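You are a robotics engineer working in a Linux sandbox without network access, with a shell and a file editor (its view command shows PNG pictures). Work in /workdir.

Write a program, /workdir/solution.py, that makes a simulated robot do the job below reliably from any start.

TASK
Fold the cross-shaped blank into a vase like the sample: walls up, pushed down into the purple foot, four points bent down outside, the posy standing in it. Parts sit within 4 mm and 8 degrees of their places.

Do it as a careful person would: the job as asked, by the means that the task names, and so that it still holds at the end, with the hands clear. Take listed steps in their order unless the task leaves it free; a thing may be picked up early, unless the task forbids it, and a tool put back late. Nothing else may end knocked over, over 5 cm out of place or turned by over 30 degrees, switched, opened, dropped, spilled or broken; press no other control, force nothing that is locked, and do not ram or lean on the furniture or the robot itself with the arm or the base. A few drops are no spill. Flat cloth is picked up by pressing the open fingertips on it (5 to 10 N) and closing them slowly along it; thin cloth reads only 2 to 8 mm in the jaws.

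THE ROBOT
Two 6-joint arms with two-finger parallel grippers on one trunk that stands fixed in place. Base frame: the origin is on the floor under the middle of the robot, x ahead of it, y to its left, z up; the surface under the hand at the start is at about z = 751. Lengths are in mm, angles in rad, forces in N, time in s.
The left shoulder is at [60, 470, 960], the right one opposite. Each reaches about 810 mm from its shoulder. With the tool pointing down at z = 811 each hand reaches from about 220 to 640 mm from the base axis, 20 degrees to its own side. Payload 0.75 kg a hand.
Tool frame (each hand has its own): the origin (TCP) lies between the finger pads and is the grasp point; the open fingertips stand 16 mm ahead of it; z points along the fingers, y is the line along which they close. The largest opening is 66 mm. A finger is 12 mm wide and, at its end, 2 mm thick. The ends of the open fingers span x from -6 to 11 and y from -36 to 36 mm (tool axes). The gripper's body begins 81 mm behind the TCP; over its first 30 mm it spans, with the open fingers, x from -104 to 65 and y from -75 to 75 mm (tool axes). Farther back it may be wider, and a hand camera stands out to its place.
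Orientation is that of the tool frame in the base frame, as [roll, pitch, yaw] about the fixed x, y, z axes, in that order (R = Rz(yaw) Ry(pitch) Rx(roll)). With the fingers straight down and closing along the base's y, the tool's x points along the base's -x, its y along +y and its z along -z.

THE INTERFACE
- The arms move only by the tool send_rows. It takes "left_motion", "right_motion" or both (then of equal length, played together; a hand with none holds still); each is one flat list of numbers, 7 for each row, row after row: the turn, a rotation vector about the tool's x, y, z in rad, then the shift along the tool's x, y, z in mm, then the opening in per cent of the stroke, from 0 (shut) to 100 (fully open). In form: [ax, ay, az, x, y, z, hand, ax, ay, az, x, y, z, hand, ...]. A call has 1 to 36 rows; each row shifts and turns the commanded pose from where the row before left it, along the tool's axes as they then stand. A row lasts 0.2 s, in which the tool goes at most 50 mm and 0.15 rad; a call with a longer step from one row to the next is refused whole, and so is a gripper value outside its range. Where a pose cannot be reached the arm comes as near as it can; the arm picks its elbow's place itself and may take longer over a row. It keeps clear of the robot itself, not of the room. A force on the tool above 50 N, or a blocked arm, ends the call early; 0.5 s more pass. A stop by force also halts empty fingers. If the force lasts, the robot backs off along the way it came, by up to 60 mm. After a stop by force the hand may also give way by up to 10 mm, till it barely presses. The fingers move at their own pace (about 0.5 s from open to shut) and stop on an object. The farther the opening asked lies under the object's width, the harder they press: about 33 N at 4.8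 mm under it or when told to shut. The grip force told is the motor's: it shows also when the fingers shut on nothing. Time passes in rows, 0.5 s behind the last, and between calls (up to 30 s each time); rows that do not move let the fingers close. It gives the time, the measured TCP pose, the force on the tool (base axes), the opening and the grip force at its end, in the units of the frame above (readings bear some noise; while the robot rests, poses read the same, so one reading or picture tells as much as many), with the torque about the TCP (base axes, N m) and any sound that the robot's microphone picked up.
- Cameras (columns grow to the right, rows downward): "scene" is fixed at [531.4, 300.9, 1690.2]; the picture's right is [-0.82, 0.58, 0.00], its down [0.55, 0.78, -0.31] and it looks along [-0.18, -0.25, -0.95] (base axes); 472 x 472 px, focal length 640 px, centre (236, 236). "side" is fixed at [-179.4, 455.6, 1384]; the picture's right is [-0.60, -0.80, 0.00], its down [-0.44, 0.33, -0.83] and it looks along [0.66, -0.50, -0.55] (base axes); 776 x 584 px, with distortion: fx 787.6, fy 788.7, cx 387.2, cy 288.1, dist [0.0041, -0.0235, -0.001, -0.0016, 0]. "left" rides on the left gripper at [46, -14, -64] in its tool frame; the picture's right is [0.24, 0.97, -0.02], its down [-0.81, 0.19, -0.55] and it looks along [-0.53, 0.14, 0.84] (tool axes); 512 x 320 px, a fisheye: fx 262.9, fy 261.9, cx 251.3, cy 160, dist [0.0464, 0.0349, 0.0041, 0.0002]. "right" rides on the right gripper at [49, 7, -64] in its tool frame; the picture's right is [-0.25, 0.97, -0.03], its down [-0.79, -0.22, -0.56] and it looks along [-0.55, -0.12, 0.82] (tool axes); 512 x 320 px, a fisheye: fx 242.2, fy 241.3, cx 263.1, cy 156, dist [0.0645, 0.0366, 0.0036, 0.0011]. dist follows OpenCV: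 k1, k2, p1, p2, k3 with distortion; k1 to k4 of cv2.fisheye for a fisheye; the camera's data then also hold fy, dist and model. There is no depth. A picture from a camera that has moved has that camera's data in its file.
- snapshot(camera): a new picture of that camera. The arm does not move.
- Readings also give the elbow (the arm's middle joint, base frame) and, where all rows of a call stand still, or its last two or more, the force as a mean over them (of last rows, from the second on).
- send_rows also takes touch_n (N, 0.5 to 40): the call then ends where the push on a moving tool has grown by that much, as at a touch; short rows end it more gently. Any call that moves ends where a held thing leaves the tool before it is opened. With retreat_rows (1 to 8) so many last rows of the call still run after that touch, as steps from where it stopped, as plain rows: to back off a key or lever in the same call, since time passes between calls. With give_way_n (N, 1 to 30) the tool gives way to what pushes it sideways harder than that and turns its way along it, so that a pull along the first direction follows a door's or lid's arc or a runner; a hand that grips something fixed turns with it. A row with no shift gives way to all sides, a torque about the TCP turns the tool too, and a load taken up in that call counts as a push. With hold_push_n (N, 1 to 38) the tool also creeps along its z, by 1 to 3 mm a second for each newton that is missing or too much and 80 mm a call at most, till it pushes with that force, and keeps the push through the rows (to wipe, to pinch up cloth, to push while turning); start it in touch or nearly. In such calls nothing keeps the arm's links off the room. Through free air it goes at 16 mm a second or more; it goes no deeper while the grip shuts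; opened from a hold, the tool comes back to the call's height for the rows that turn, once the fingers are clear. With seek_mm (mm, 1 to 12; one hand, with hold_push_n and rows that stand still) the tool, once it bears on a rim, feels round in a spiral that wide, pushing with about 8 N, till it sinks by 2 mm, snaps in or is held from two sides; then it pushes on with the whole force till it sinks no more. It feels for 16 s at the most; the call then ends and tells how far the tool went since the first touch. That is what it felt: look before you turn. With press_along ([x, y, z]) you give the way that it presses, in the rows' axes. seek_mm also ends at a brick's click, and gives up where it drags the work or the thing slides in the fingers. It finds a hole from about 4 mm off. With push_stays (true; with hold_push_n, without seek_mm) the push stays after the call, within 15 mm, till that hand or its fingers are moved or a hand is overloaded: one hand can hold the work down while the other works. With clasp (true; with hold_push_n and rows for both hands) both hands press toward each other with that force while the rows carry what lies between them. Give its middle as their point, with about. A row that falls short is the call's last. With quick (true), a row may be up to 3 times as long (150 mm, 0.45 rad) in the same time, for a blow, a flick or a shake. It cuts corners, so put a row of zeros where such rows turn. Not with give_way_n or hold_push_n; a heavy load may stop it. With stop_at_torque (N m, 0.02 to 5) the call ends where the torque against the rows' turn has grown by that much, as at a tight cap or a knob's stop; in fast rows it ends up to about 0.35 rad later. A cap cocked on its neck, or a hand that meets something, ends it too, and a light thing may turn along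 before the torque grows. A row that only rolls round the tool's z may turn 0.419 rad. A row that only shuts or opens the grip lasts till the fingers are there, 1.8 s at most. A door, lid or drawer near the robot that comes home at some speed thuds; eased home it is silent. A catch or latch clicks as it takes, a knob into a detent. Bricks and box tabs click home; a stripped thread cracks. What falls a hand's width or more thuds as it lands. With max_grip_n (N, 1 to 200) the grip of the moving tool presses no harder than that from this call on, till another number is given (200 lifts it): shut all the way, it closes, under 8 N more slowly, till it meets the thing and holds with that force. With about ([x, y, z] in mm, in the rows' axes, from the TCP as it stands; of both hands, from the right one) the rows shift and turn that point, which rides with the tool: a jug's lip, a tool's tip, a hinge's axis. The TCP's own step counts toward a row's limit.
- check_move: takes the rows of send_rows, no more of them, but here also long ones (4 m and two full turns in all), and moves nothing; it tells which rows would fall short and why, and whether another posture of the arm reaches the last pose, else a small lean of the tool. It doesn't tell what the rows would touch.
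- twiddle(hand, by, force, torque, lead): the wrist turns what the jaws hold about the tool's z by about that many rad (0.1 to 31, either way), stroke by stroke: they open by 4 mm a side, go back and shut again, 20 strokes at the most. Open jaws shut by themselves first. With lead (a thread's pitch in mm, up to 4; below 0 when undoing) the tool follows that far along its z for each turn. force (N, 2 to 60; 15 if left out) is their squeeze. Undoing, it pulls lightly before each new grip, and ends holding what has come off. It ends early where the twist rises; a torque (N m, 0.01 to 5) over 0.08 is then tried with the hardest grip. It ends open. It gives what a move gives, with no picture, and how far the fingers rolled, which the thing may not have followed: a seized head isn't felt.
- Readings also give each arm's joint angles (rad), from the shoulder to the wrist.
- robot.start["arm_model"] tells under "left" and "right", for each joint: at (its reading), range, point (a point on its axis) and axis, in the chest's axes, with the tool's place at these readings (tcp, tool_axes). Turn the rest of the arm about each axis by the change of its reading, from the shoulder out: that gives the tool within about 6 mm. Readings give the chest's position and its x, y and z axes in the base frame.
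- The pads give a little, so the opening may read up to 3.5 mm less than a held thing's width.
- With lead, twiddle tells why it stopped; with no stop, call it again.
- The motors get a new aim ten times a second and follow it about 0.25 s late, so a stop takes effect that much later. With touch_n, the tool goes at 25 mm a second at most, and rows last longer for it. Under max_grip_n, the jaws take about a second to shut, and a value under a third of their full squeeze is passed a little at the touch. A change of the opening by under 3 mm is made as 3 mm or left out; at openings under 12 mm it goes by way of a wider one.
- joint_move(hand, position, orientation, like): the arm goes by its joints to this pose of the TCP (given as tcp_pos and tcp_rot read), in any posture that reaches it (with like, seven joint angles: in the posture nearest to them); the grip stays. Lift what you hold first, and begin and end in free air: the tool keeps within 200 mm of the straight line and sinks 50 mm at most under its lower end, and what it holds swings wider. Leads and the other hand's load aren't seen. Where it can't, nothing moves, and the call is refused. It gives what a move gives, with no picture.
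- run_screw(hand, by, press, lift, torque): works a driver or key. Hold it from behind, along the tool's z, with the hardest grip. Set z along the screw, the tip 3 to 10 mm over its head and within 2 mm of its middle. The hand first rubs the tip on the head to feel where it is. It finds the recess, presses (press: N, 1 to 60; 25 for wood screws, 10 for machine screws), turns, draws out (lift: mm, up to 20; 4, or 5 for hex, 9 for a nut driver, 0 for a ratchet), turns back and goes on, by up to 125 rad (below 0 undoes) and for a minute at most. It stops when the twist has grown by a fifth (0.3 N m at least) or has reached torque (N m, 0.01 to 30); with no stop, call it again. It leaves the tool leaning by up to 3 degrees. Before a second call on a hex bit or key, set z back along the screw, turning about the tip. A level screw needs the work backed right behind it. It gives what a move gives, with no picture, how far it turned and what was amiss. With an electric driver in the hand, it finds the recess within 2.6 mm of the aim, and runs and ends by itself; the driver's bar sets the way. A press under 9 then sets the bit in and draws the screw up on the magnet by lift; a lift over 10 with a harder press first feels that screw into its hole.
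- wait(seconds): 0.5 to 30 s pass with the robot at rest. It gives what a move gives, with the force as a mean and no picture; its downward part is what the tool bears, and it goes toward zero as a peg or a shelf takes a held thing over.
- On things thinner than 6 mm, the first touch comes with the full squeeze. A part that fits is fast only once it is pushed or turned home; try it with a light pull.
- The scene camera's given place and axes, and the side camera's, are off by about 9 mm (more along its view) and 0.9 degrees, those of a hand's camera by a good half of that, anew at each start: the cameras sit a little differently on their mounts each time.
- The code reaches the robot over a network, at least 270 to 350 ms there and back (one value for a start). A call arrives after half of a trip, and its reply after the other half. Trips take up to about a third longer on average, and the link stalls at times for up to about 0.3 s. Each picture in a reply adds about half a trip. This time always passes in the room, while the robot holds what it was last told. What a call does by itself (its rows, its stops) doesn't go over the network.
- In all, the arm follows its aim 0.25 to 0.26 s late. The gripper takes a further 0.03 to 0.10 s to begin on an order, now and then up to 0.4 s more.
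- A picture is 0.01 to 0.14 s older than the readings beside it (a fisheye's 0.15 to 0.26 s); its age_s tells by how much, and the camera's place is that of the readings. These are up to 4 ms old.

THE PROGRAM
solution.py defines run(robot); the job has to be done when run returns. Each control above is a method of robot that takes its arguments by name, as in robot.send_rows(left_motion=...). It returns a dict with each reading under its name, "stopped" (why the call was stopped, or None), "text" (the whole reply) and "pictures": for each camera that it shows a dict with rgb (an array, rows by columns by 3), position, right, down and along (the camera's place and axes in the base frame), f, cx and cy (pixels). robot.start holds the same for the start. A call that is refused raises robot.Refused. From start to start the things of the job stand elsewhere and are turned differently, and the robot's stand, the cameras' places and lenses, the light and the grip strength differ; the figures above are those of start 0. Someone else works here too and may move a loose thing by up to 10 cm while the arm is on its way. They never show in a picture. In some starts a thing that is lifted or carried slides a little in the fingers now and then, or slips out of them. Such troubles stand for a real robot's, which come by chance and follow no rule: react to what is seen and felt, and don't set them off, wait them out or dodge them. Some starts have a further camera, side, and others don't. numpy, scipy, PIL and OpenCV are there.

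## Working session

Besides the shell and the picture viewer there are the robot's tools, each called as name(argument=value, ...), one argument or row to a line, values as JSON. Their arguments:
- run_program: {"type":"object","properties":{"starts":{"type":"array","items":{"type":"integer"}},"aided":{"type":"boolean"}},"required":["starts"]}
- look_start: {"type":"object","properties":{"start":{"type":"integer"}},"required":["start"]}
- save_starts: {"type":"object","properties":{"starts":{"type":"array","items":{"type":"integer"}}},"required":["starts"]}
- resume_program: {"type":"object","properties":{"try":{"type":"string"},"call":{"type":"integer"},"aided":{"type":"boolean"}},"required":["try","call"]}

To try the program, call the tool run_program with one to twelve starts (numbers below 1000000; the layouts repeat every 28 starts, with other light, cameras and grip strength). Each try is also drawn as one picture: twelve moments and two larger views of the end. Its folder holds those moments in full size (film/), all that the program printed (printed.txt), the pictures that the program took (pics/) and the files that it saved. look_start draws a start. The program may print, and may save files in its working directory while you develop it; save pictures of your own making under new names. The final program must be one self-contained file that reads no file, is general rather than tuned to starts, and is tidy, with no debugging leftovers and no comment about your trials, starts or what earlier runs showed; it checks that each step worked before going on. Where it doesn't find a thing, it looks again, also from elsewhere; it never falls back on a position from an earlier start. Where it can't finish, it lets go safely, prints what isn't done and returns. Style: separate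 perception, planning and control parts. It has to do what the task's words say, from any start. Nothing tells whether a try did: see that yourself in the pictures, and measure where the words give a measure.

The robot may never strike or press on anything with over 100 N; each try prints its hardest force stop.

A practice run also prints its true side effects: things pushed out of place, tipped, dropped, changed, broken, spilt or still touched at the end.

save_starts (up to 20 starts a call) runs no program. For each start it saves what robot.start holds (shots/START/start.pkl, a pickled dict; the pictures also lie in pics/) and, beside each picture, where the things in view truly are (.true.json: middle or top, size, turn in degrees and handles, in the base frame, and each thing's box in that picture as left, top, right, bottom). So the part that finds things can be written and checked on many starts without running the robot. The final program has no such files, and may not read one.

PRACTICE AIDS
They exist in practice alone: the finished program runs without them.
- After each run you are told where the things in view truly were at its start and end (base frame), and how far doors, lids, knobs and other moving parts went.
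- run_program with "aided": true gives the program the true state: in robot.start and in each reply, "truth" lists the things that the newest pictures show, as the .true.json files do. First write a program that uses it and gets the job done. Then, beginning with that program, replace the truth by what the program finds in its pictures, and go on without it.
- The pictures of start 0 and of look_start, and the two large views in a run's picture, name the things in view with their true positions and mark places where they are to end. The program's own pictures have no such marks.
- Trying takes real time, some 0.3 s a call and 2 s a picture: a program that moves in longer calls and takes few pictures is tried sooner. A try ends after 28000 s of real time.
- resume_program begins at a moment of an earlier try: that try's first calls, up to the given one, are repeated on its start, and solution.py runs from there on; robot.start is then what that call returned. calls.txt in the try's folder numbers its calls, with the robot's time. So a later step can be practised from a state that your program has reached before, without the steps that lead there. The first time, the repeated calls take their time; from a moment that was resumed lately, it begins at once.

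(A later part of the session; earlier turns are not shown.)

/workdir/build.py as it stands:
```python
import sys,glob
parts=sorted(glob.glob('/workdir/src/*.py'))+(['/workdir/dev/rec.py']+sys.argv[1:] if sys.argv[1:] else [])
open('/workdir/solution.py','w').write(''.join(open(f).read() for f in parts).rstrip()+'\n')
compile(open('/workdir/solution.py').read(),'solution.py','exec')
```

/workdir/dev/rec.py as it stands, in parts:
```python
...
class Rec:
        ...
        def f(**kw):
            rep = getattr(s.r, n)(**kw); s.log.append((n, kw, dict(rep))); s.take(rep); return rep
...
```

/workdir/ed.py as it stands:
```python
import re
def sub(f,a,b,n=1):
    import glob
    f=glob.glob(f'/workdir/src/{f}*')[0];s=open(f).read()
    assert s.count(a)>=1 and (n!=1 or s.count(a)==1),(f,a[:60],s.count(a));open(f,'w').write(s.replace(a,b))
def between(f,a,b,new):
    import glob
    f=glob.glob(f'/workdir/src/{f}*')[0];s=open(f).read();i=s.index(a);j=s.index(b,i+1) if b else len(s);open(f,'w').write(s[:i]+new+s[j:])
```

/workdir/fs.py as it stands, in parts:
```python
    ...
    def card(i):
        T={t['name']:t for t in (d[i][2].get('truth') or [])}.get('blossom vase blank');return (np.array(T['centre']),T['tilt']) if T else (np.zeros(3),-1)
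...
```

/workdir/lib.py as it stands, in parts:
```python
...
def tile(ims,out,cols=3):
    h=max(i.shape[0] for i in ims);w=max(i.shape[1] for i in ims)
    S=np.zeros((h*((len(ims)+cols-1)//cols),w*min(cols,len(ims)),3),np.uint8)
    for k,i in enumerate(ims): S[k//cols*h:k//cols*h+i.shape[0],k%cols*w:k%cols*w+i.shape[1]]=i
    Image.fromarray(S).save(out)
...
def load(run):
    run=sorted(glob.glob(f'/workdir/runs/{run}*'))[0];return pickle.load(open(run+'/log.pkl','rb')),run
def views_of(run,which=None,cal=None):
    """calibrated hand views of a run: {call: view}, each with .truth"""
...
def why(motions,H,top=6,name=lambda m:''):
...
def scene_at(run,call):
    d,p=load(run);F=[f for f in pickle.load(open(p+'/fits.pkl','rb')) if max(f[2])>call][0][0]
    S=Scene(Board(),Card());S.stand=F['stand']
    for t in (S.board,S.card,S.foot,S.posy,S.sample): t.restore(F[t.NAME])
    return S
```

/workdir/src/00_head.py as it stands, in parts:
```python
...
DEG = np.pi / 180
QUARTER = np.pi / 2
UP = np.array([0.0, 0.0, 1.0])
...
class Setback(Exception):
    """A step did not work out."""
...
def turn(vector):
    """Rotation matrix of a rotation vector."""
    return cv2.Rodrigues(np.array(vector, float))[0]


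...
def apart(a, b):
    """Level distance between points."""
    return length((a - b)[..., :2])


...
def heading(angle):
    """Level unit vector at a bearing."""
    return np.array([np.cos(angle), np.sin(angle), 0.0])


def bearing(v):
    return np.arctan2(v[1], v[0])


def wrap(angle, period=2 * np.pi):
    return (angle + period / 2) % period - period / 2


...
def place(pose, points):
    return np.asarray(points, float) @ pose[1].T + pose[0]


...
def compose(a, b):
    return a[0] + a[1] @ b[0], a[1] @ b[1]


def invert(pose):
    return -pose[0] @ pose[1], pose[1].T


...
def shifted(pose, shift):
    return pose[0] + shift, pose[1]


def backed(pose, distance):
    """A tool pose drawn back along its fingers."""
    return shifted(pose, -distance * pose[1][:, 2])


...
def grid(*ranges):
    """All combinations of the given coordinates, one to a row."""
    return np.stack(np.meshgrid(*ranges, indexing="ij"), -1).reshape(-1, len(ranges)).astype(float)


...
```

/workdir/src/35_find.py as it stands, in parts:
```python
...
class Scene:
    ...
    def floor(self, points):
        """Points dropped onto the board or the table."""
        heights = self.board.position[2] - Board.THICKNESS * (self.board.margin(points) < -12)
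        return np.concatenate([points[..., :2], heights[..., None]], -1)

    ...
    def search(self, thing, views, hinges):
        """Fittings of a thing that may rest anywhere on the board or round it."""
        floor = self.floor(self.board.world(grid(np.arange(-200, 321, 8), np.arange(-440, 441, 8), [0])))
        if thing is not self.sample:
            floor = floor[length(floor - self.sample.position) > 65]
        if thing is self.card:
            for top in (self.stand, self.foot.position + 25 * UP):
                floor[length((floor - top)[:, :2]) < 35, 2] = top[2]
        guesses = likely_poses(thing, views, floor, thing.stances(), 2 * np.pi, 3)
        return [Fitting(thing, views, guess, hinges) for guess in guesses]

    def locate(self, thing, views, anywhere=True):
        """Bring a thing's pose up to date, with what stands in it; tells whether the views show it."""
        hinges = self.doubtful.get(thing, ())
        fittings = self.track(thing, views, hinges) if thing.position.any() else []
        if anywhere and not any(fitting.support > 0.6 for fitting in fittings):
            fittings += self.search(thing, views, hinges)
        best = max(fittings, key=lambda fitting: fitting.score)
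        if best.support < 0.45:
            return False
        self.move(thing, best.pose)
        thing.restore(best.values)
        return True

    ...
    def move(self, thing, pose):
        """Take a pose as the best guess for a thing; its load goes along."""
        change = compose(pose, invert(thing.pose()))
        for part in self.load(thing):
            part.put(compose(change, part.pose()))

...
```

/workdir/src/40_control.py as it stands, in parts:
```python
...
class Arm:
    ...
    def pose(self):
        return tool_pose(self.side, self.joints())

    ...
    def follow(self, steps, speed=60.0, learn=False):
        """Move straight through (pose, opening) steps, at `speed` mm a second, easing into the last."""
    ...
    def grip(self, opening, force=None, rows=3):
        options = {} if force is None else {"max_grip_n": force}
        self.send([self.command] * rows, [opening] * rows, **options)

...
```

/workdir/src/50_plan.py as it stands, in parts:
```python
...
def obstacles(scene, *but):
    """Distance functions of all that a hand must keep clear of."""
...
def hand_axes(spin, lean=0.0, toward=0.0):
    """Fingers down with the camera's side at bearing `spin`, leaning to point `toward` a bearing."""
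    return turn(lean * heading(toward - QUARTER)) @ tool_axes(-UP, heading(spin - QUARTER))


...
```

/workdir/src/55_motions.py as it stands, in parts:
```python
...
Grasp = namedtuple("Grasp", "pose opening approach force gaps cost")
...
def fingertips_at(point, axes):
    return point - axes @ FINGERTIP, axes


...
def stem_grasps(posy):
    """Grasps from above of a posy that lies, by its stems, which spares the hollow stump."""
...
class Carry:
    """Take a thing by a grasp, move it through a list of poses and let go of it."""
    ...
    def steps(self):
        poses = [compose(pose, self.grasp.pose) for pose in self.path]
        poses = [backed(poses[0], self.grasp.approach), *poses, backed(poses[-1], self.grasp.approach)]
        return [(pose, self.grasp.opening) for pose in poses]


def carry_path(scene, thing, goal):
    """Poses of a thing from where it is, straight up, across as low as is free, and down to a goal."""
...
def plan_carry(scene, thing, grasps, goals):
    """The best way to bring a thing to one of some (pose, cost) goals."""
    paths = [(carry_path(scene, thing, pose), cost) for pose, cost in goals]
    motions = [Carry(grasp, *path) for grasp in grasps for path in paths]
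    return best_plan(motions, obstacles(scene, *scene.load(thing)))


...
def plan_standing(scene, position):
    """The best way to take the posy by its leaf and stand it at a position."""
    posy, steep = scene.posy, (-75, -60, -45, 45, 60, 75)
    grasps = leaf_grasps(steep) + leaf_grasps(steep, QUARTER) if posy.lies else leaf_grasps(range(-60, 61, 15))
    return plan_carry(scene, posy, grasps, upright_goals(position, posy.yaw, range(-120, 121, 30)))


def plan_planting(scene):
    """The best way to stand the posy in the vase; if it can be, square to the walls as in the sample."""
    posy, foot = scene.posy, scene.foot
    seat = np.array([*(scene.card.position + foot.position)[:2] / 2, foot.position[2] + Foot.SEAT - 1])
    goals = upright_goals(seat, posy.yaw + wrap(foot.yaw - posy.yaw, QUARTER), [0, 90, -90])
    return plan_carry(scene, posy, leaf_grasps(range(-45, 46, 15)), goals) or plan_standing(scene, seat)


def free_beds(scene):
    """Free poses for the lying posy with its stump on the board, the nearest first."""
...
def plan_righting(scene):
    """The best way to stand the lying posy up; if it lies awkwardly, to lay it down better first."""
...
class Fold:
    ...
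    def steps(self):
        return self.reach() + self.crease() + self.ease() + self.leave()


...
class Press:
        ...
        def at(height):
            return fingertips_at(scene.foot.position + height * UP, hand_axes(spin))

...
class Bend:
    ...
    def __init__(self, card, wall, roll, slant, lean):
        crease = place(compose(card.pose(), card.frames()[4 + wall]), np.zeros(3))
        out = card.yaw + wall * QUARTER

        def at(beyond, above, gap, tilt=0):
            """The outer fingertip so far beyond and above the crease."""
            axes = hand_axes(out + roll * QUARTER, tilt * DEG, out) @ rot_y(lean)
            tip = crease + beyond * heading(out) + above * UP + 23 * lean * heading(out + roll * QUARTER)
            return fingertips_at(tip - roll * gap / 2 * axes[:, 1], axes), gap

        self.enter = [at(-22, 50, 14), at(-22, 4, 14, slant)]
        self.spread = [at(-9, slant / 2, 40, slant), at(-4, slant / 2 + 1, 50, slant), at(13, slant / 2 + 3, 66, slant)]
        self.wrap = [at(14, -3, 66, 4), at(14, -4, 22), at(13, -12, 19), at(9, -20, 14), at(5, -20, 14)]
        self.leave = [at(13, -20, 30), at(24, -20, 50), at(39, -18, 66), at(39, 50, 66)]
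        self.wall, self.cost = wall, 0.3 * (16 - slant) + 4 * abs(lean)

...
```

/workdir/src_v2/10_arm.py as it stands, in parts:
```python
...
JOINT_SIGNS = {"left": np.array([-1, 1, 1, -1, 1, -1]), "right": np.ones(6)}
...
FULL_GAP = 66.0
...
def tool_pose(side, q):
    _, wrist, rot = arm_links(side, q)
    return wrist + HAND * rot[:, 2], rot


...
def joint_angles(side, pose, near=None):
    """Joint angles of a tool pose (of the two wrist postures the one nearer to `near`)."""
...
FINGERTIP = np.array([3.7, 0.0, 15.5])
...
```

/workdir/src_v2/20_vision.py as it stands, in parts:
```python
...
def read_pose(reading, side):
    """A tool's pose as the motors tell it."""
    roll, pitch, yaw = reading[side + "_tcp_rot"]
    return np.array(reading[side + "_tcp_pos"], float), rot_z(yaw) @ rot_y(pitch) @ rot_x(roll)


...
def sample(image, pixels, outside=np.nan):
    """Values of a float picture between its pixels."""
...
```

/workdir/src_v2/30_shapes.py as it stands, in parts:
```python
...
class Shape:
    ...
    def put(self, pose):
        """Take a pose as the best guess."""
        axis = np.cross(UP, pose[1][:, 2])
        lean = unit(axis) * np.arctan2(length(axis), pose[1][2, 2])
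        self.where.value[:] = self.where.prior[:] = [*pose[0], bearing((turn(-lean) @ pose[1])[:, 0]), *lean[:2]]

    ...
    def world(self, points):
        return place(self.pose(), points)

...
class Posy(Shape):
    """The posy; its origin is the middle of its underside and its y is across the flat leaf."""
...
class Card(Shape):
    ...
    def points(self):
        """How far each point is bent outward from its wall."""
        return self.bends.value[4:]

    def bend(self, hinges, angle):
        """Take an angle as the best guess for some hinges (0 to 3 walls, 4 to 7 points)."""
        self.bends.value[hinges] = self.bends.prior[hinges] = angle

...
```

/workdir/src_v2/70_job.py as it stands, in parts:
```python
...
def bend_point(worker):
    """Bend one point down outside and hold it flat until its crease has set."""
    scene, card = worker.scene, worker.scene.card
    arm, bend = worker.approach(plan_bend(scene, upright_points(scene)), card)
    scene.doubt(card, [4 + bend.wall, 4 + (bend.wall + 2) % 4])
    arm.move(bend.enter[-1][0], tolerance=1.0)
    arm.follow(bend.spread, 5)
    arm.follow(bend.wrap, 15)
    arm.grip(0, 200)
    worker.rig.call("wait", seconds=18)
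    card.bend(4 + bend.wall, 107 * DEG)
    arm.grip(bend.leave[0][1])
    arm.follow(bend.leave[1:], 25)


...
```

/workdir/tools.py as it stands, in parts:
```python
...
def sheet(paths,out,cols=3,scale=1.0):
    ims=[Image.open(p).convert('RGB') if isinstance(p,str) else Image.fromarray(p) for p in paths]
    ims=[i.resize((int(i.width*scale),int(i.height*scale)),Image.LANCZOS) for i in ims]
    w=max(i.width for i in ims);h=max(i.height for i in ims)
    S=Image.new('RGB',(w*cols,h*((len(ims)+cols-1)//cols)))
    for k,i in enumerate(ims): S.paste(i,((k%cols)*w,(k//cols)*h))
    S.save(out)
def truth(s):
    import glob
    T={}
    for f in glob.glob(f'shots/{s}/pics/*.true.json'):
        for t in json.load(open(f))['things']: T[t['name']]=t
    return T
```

View /workdir/runs/032_start48/film.png

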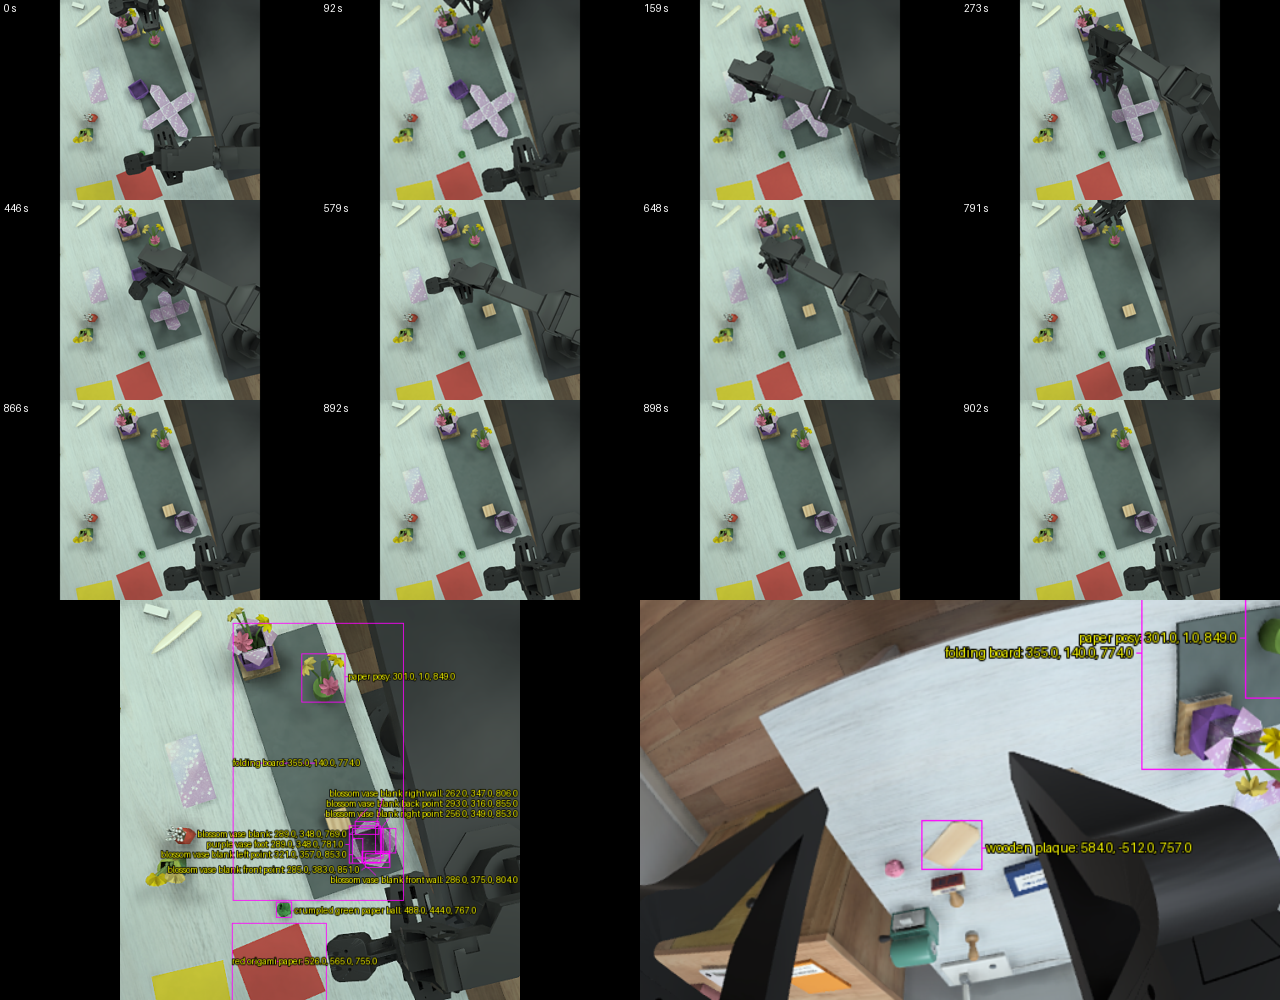

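```bash
cd /workdir && grep "sample\| cal " runs/032_start48/notes.txt | cut -c1-150; cat > t.py <<'E'
from lib import *
d,p=load('032_start48');V=views_of('032_start48',range(200,252));C=eval(re.findall(r'CAL (.*)',open(p+'/notes.txt').read())[-1])
S=scene_at('032_start48',234);print(S.card.position,S.card.yaw/DEG,S.card.bends.value/DEG)
for i in range(233,246):
    n,k,r=d[i]
    if n=='snapshot': print(i,k);continue
    q=joint_angles('left',read_pose(r,'left'),np.delete(r['left_joint angles'],2)*JOINT_SIGNS['left'])+C['left'][0];P=tool_pose('left',q)
    print(i,n,place(P,FINGERTIP)-[423.9,127.6,768.1],P[1][:,1],r['left_finger_gap'],r['left_grip_force'],r['left_ft_force'])
ims=[np.ascontiguousarray(v.raw) for i,v in V.items() if v.gap is not None and i>225][:6];print([i for i,v in V.items() if v.gap is not None and i>225])
tile(ims,'v/a.png',3)
E
python t.py
```

```text
[22] #0 loc 0.93 sample [433.2, -92.9, 764.6] y-173 t1.0 ERR [0.1, 3.4, 2.1] y1 T0
[44] cal board [351.7, 143.6, 763.5] y7 t0.0 ERR [-3.3, 3.6, 0.5] y1 T0
[44] cal blank [336.1, 294.1, 794.3] y21 t0.1 b[0, 0, 0, 0, 0, 0, 0, 0] ERR [-4.9, 4.1, 1.3] y0 T0 B[0, 0, 0, 0, 0, 0, 0, 0]
[44] cal foot [441.2, 180.3, 764.1] y-159 t1.3 ERR [-3.4, 4.1, 1.6] y0 T0
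[44] cal posy [334.3, -12.6, 764.5] y-61 t0.2 ERR [-0.9, 2.9, 1.5] y1 T0
[423.93 127.65 768.12] -81.58254330430057 [ 84.55  89.73  87.78  85.97 107.    24.99   1.43  26.72]
233 send_rows [  0.93  -4.64 123.52] [ 0.15 -0.99 -0.  ] 13.6 0.0 [6.7, -5.9, -2.7]
234 {'camera': 'left'}
235 {'camera': 'scene'}
236 send_rows [ 3.47 -5.07 77.76] [ 0.14 -0.95  0.28] 13.6 0.0 [7.6, -8.2, -1.3]
237 send_rows [ 1.47 -3.77 74.84] [ 0.15 -0.95  0.28] 13.6 0.2 [1.6, -2.0, 3.4]
238 send_rows [ 1.23 -3.65 74.75] [ 0.14 -0.95  0.27] 13.6 0.1 [-9.7, 7.4, 0.5]
239 send_rows [  5.31 -13.63  77.11] [ 0.15 -0.95  0.28] 52.2 0.0 [-4.5, 6.0, 3.6]
240 send_rows [  7.9  -42.82  74.53] [ 0.14 -0.99  0.04] 13.9 0.2 [6.8, -8.5, 11.4]
241 send_rows [  8.42 -41.58  75.4 ] [ 0.13 -0.99  0.04] 0.0 27.0 [4.9, -6.8, 12.6]
242 wait [  9.89 -39.54  75.21] [ 0.13 -0.99  0.04] 0.0 26.2 [3.8, -5.5, 11.6]
243 send_rows [ 10.53 -41.2   75.95] [ 0.13 -0.99  0.05] 29.9 0.1 [6.3, -7.0, 0.3]
244 send_rows [  5.96 -37.81 119.69] [ 0.15 -0.99 -0.01] 51.9 0.1 [1.1, 0.3, -6.2]
245 send_rows [ 60.87  34.96 155.76] [ 0.5  -0.87  0.  ] 51.9 0.1 [6.6, -5.4, -2.5]
[229, 231, 234, 247, 250]
```

View /workdir/v/a.png

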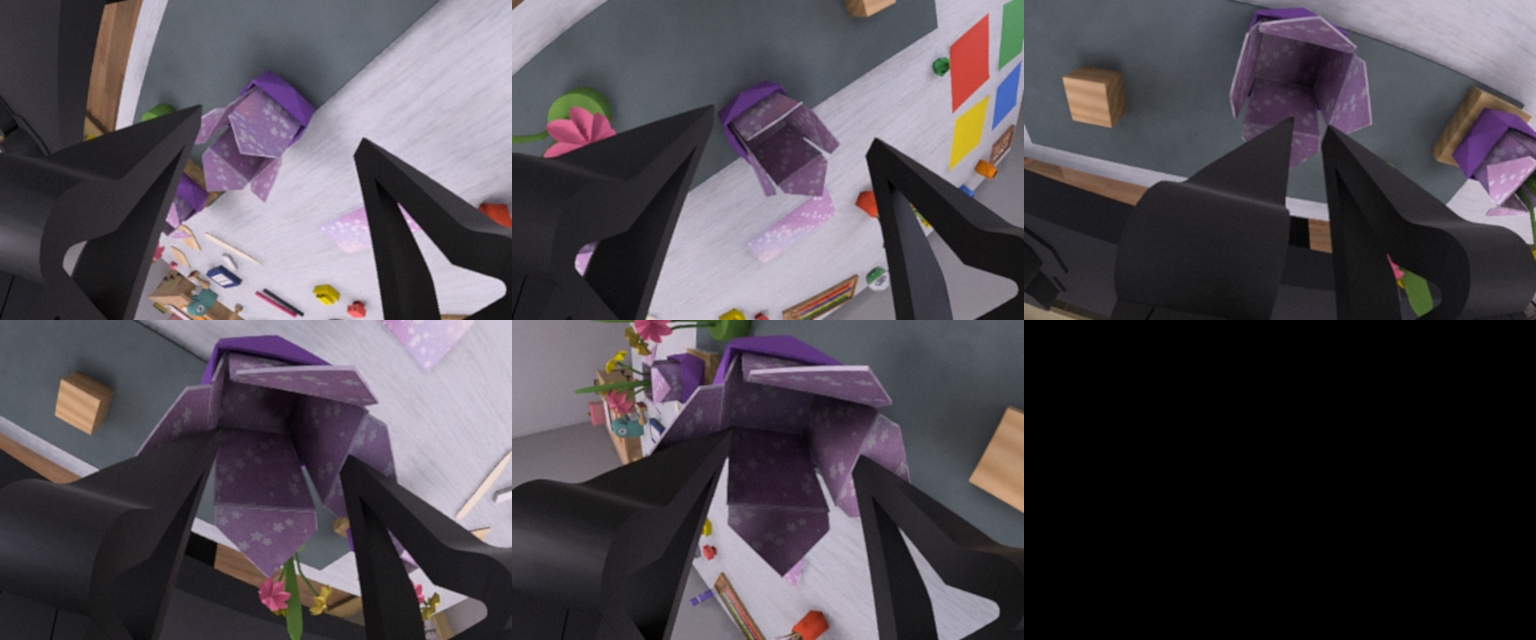

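```bash
cd /workdir && cat > b2.py <<'E'
from lib import *
for run in sorted(sum((glob.glob(f'runs/{a}*') for a in sys.argv[1:]),[])):
    d,p=load(run[5:]);txt=open(p+'/notes.txt').read();C=eval(re.findall(r'CAL (.*)',txt)[-1]);o=[]
    for c,s in re.findall(r'\[(\d+)\] AT (\w+) Bend',txt):
        c=int(c);S=scene_at(run[5:],c-6);F=[f for f in pickle.load(open(p+'/fits.pkl','rb')) if max(f[2])>c]
        if not F: continue
        base=F[0][0]['blank'][0][:3]
        for i in range(c+1,c+10):
            n,k,r=d[i]
            if n=='send_rows' and k.get(s+'_motion',[0])[-1]>99 and d[i-1][0]=='send_rows' and len(k[s+'_motion'])>70:
                q=joint_angles(s,read_pose(r,s),np.delete(r[s+'_joint angles'],2)*JOINT_SIGNS[s])+C[s][0];P=tool_pose(s,q)
                o.append(f"{s[0]}{r[s+'_finger_gap']:.0f}/{(place(P,FINGERTIP)-base)[2]:.0f}/{d[i+2][2].get(s+'_finger_gap')}");break
    print(run[5:],*o)
E
python b2.py 026 028 031 032
```

```text
026_start11 r66/77/2.0 r66/78/2.0 r66/78/2.0 r66/78/2.0
026_start16
026_start20
026_start3
026_start6 r65/79/1.7 r65/78/1.7 r65/78/2.0 r66/80/1.7
026_start8 r65/77/1.7 r64/76/2.0 r66/80/1.7 l66/80/1.7
028_start3 r64/78/1.8 r65/77/1.8 r65/78/1.6 r65/77/1.8
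028_start30 l64/77/2.3 l65/79/1.9 l65/79/2.3 l65/79/1.9
028_start37 r65/77/1.9 r65/78/1.8 r66/78/1.9 r66/78/1.8
028_start44 r64/78/1.8 r66/77/1.8 r65/79/1.8 r66/78/1.8
028_start49 r66/79/2.4 r66/78/1.8 r65/78/1.8 r66/80/1.8
028_start55 r66/78/1.9 r66/75/1.9 r65/78/1.9 r65/77/1.7
031_start29 r66/78/1.8 r65/77/1.8 r65/77/1.8 r66/78/1.7
031_start43 r65/78/1.9 r64/78/1.9 r66/79/1.8 r65/79/1.8
031_start46 r65/78/1.9 r66/78/1.9 r65/79/1.7 r66/79/1.7
031_start47 r65/78/2.1 r65/77/2.1 r64/79/2.1 r64/77/2.1
031_start51 l66/79/1.6 l66/78/1.8 l65/78/2.5 l66/79/1.6
031_start52 r65/78/1.8 r65/79/1.8 r65/77/1.8 r66/78/1.8
031_start53 r65/80/1.9 r65/77/2.0 r65/77/2.2 r64/79/2.8
031_start83 r65/79/1.9 r66/78/1.7 r65/78/1.9 r66/77/1.7
032_start111 r66/79/1.9 r66/78/1.9 r66/79/1.9 r66/78/2.6
032_start32 r65/77/1.9 r66/78/1.9 r66/75/1.9 r65/76/2.6
032_start38 r65/79/1.5 r66/78/1.8 r65/78/1.8 r66/78/1.8
032_start40 r65/78/1.8 r65/78/1.8 r65/77/1.8 r65/80/1.8
032_start48 l52/77/0.0
```

```bash
cd /workdir && python - <<'E'
from ed import *
sub('55','''        self.enter = [at(-22, 50, 14), at(-22, 4, 14, slant)]
        self.spread = [at(-9, slant / 2, 40, slant), at(-4, slant / 2 + 1, 50, slant), at(13, slant / 2 + 3, 66, slant)]
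''','''        # While the far point stands, it braces too, and the hand can work higher up for a longer lever.
        lever = slant / 2 + 2 * (card.points[(wall + 2) % 4] < 45 * DEG)
        self.enter = [at(-22, 50, 14), at(-22, lever, 14, slant)]
        self.spread = [at(-9, lever, 40, slant), at(-4, lever + 1, 50, slant), at(13, slant / 2 + 3, 66, slant)]
''')
sub('70','''    arm.follow(bend.wrap, 15)
    arm.grip(0, 200)
''','''    if arm.gap < FULL_GAP - 6:
        arm.follow((bend.enter + bend.spread[:-1])[::-1], 15)
        raise Setback("the point did not yield")
    arm.follow(bend.wrap, 15)
    arm.grip(0, 200)
    if arm.gap < 0.7:
        raise Setback("the fingers missed the point")
''')
sub('35','''        best = max(fittings, key=lambda fitting: fitting.score)
        if best.support < 0.45:
''','''        if thing is not self.sample:
            fittings = [fitting for fitting in fittings if apart(fitting.pose[0], self.sample.position) > 50]
        best = max(fittings, key=lambda fitting: fitting.score, default=None)
        if not best or best.support < 0.45:
''')
E
cat tools.py | head -20
```

```text
import numpy as np, cv2, json, pickle
from PIL import Image
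def crop(path, box, scale, out):
    im=Image.open(path).convert('RGB').crop(box)
    im=im.resize((int(im.width*scale),int(im.height*scale)),Image.LANCZOS); im.save(out)
def sheet(paths,out,cols=3,scale=1.0):
    ims=[Image.open(p).convert('RGB') if isinstance(p,str) else Image.fromarray(p) for p in paths]
    ims=[i.resize((int(i.width*scale),int(i.height*scale)),Image.LANCZOS) for i in ims]
    w=max(i.width for i in ims);h=max(i.height for i in ims)
    S=Image.new('RGB',(w*cols,h*((len(ims)+cols-1)//cols)))
    for k,i in enumerate(ims): S.paste(i,((k%cols)*w,(k//cols)*h))
    S.save(out)
def truth(s):
    import glob
    T={}
    for f in glob.glob(f'shots/{s}/pics/*.true.json'):
        for t in json.load(open(f))['things']: T[t['name']]=t
    return T
```

save_starts(
  starts=[111,139,167,195,223,251,279,307,335,363],
)

```text
shots/111: start.pkl, pics/000_scene.true.json, pics/000_right.true.json, pics/000_left.true.json, pics/000_side.true.json
shots/139: start.pkl, pics/000_scene.true.json, pics/000_right.true.json, pics/000_left.true.json, pics/000_side.true.json
shots/167: start.pkl, pics/000_scene.true.json, pics/000_right.true.json, pics/000_left.true.json, pics/000_side.true.json
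shots/195: start.pkl, pics/000_scene.true.json, pics/000_right.true.json, pics/000_left.true.json, pics/000_side.true.json
shots/223: start.pkl, pics/000_scene.true.json, pics/000_right.true.json, pics/000_left.true.json, pics/000_side.true.json
shots/251: start.pkl, pics/000_scene.true.json, pics/000_right.true.json, pics/000_left.true.json, pics/000_side.true.json
shots/279: start.pkl, pics/000_scene.true.json, pics/000_right.true.json, pics/000_left.true.json, pics/000_side.true.json
shots/307: start.pkl, pics/000_scene.true.json, pics/000_right.true.json, pics/000_left.true.json, pics/000_side.true.json
shots/335: start.pkl, pics/000_scene.true.json, pics/000_right.true.json, pics/000_left.true.json, pics/000_side.true.json
shots/363: start.pkl, pics/000_scene.true.json, pics/000_right.true.json, pics/000_left.true.json, pics/000_side.true.json
```

```bash
cd /workdir && cat > t.py <<'E'
from tools import *
import glob
L=[27,55,83,111,139,167,195,223,251,279,307,335,363]
for s in L:
    t=truth(s).get('paper posy');print(s,t and (t['centre'],t['yaw'],t['tilt']))
sheet([f'shots/{s}/pics/000_scene.png' for s in L[1:]],'v/a.png',6,.5)
E
python t.py
```

```text
27 ([579.0, -73.0, 782.0], 83.0, 84)
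55 ([603.0, -28.0, 782.0], 70.0, 84)
83 ([582.0, -28.0, 782.0], 68.0, 84)
111 ([580.0, -77.0, 782.0], 80.0, 84)
139 ([582.0, -23.0, 782.0], 69.0, 84)
167 ([578.0, -77.0, 782.0], 81.0, 84)
195 ([569.0, -88.0, 782.0], 73.0, 84)
223 ([579.0, -76.0, 782.0], 81.0, 84)
251 ([582.0, -78.0, 782.0], 80.0, 84)
279 ([578.0, -78.0, 782.0], 80.0, 84)
307 ([582.0, -28.0, 782.0], 71.0, 84)
335 ([580.0, -75.0, 782.0], 81.0, 84)
363 ([581.0, -77.0, 782.0], 81.0, 84)
```

View /workdir/v/a.png

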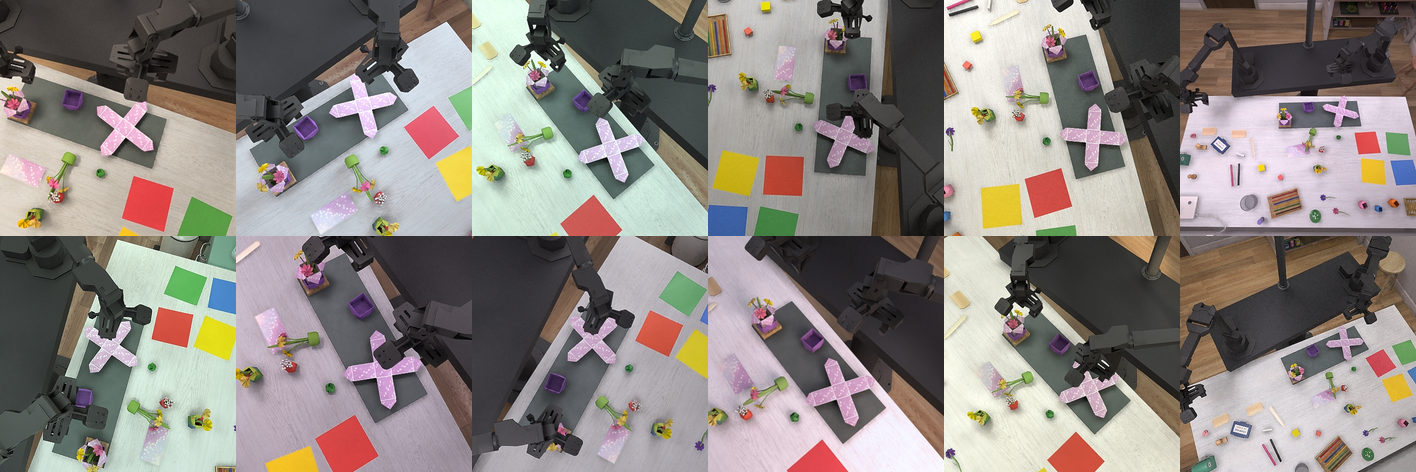

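```bash
cd /workdir && cat > t.py <<'E'
from lib import *
S=scene_at('032_start111',248);S.card.bend(range(4,8),107*DEG);p=S.posy
_,axes=p.pose();along=bearing(axes[:,2]);print(p.position,along/DEG,wrap(np.arctan2(axes[2,1],axes[:,1]@heading(along+QUARTER)),np.pi)/DEG,p.world(Posy.FLOWERS))
beds=free_beds(S);print(len(beds));H=obstacles(S,p)
why([Carry(g,[p.pose(),shifted(p.pose(),30*UP)]) for g in stem_grasps(p)],H,4,lambda m:round(m.cost,2))
start=p.pose()
for b in beds[:60]:
    L=plan_carry(S,p,stem_grasps(p),[(b,0)]);h=carry_path(S,p,b)[1][0][2];p.put(b);T=plan_standing(S,S.floor(b[0]));p.put(start)
    if L or T: print(b[0][:2].round(),round(bearing(b[1][:,2])/DEG),round(h),L and (L.side[0],round(L.cost,1)),T and (T.side[0],round(T.cost,1)),end='; ')
E
python t.py | sed 's/np.float64//g'
```

```text
[502.99 -42.75 776.67] -19.237509155402016 -16.15770660781535 [[ 609.47 -107.16  765.88]
 [ 620.18  -50.43  780.84]
 [ 610.02  -89.59  821.79]]
59
0 reachable
-0.02 left j2=67@2/6 obs1=-3 1.57
-0.03 left j2=67@2/6 obs2=-27 1.57
-0.04 right j2=68@2/6 obs6=10 1.31
-0.04 right j2=68@2/6 obs6=10 1.31
[394. -40.] 41 910 None ('l', (2.3)); [397.  10.] 41 910 None ('l', (2.1)); [431. -92.] 61 910 None ('l', (2.7)); [434. -42.] 61 910 None ('l', (1.8)); [437.   8.] 61 910 None ('l', (1.6)); [440.  58.] 61 910 None ('l', (1.5)); [400.  60.] 41 910 None ('l', (2.0)); [ 388. -139.] 61 910 None ('l', (2.3)); [357.  13.] 21 910 None ('l', (2.2)); [443. 108.] 61 910 None ('l', (1.2)); [ 428. -142.] 81 910 None ('l', (2.6)); [431. -92.] 81 910 None ('l', (1.6)); [434. -42.] 81 910 None ('l', (1.5)); [360.  63.] 21 910 None ('l', (2.1)); [431. -92.] 101 910 None ('l', (2.3)); [320.  65.] 1 910 None ('l', (2.2)); [434. -42.] 121 910 None ('l', (2.5)); [449. 207.] 61 910 None ('l', (1.2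)); [449. 207.] 81 910 None ('l', (0.8)); [449. 207.] 101 910 None ('l', (1.0)); [449. 207.] 121 910 None ('l', (2.1)); [409. 210.] 61 910 None ('l', (1.0)); [ 302. -234.] -79 958 None ('r', (1.2)); [449. 207.] 141 910 None ('l', (2.1)); [452. 257.] 61 910 None ('l', (1.2)); [452. 257.] 81 910 None ('l', (0.8)); [452. 257.] 101 910 None ('l', (1.0)); [452. 257.] 121 910 None ('l', (1.4)); [452. 257.] 141 910 None ('l', (1.9)); [329. 215.] 61 910 None ('l', (1.0)); [329. 215.] 81 910 None ('l', (0.9)); [412. 260.] 41 910 None ('l', (1.7)); [412. 260.] 61 910 None ('l', (1.0)); [412. 260.] 81 910 None ('l', (0.8)); [412. 260.] 101 910 None ('l', (0.9)); [412. 260.] 121 910 None ('l', (1.8)); [372. 262.] -19 910 None ('l', (2.0)); [372. 262.] 21 910 None ('l', (1.9)); [372. 262.] 41 910 None ('l', (1.5)); [372. 262.] 61 910 None ('l', (0.8)); [372. 262.] 81 910 None ('l', (0.8)); [372. 262.] 101 910 None ('l', (0.8)); [333. 265.] 1 910 None ('l', (2.0)); [333. 265.] 21 910 None ('l', (1.9)); [333. 265.] 41 910 None ('l', (1.4)); [333. 265.] 61 910 None ('l', (0.9)); [333. 265.] 81 910 None ('l', (0.8)); 
```

```bash
cd /workdir && python - <<'E'
from ed import *
between('55','def stem_grasps','class Carry','''def stem_grasps(posy):
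    """Grasps from above of a posy that lies: by its three stems, which spares the soft stump."""
    _, axes = posy.pose()
    along, grasps = bearing(axes[:, 2]), []
    flat_side = np.arctan2(axes[2, 1], axes[:, 1] @ heading(along + QUARTER))
    for half, lean, tilt in grid((0, 180), range(-30, 61, 15), range(-45, 46, 15)) * DEG:
        tool = turn(tilt * heading(along)) @ hand_axes(along + half, lean, along)
        hold = compose(invert(posy.pose()), backed(fingertips_at(posy.world((52 + 22 * max(lean, 0)) * UP), tool), -7))
        cost = abs(lean) + 0.5 * abs(tilt) + 2 * abs(wrap(tilt - flat_side, 60 * DEG))
        grasps.append(Grasp(hold, 34, 50, 20, (0.8, 28), cost))
    return grasps


''')
E
cat > s7.py <<'E'
from lib import *
for run,c in (('032_start111',248),('028_start55',283),('031_start83',280),('021_start27',60)):
  try: S=scene_at(run,c)
  except Exception as e: print(run,e);continue
  S.card.bend(range(4,8),107*DEG);print(run)
  for k in range(3):
    t=time.time();P=plan_righting(S) if S.posy.lies else plan_planting(S)
    if not P: print('none');break
    g=P.motion.path[-1];print(P.side,round(P.cost,2),P.motion.steps()[1][0][1][:,2],g[0],g[1][:,2],round(time.time()-t));S.move(S.posy,g)
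E
python s7.py; python -c "
import pickle;m=pickle.load(open('shots/0/start.pkl','rb'))['arm_model']['right'];print([j['range'] for j in m['joints']] if 'joints' in m else m.keys())"
```

```text
032_start111
right 2.56 [ 0.55  0.05 -0.84] [433.9  -42.06 785.73] [0.16 0.98 0.1 ] 23
left 1.47 [ 0.09 -0.66 -0.75] [433.9  -42.06 761.64] [0. 0. 1.] 1
left 1.47 [ 0.64 -0.3  -0.71] [329.04 -63.69 763.4 ] [0. 0. 1.] 0
028_start55
left 2.69 [ 0.43 -0.5  -0.75] [331.31 264.5  786.66] [0.31 0.94 0.11] 35
left 0.99 [-0.51 -0.5  -0.7 ] [371.24 262.05 762.5 ] [0. 0. 1.] 1
left 0.52 [-0.17 -0.47 -0.87] [328.62 -62.45 765.65] [0. 0. 1.] 0
031_start83
left 2.15 [ 0.42 -0.51 -0.75] [330.82 264.39 786.53] [0.34 0.94 0.1 ] 35
left 0.99 [-0.53 -0.49 -0.69] [370.75 262.   762.33] [0. 0. 1.] 1
left 0.52 [-0.18 -0.47 -0.87] [330.95 -59.54 765.87] [0. 0. 1.] 0
021_start27 [Errno 2] No such file or directory: '/workdir/runs/021_start27/fits.pkl'
dict_keys(['at', 'range', 'point', 'axis', 'slides', 'tcp', 'tool_axes'])
```

```bash
cd /workdir && python build.py dev/full.py && python -c "
import pickle;m=pickle.load(open('shots/0/start.pkl','rb'))['arm_model']['right'];print(m['range'])"
```

```text
[[-3.05433, 3.05433], [-1.81514, 1.22173], [0.0, 0.0], [0.03491, 3.10669], [-3.05433, 3.05433], [-1.8326, 2.19911], [-3.05433, 3.05433]]
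```

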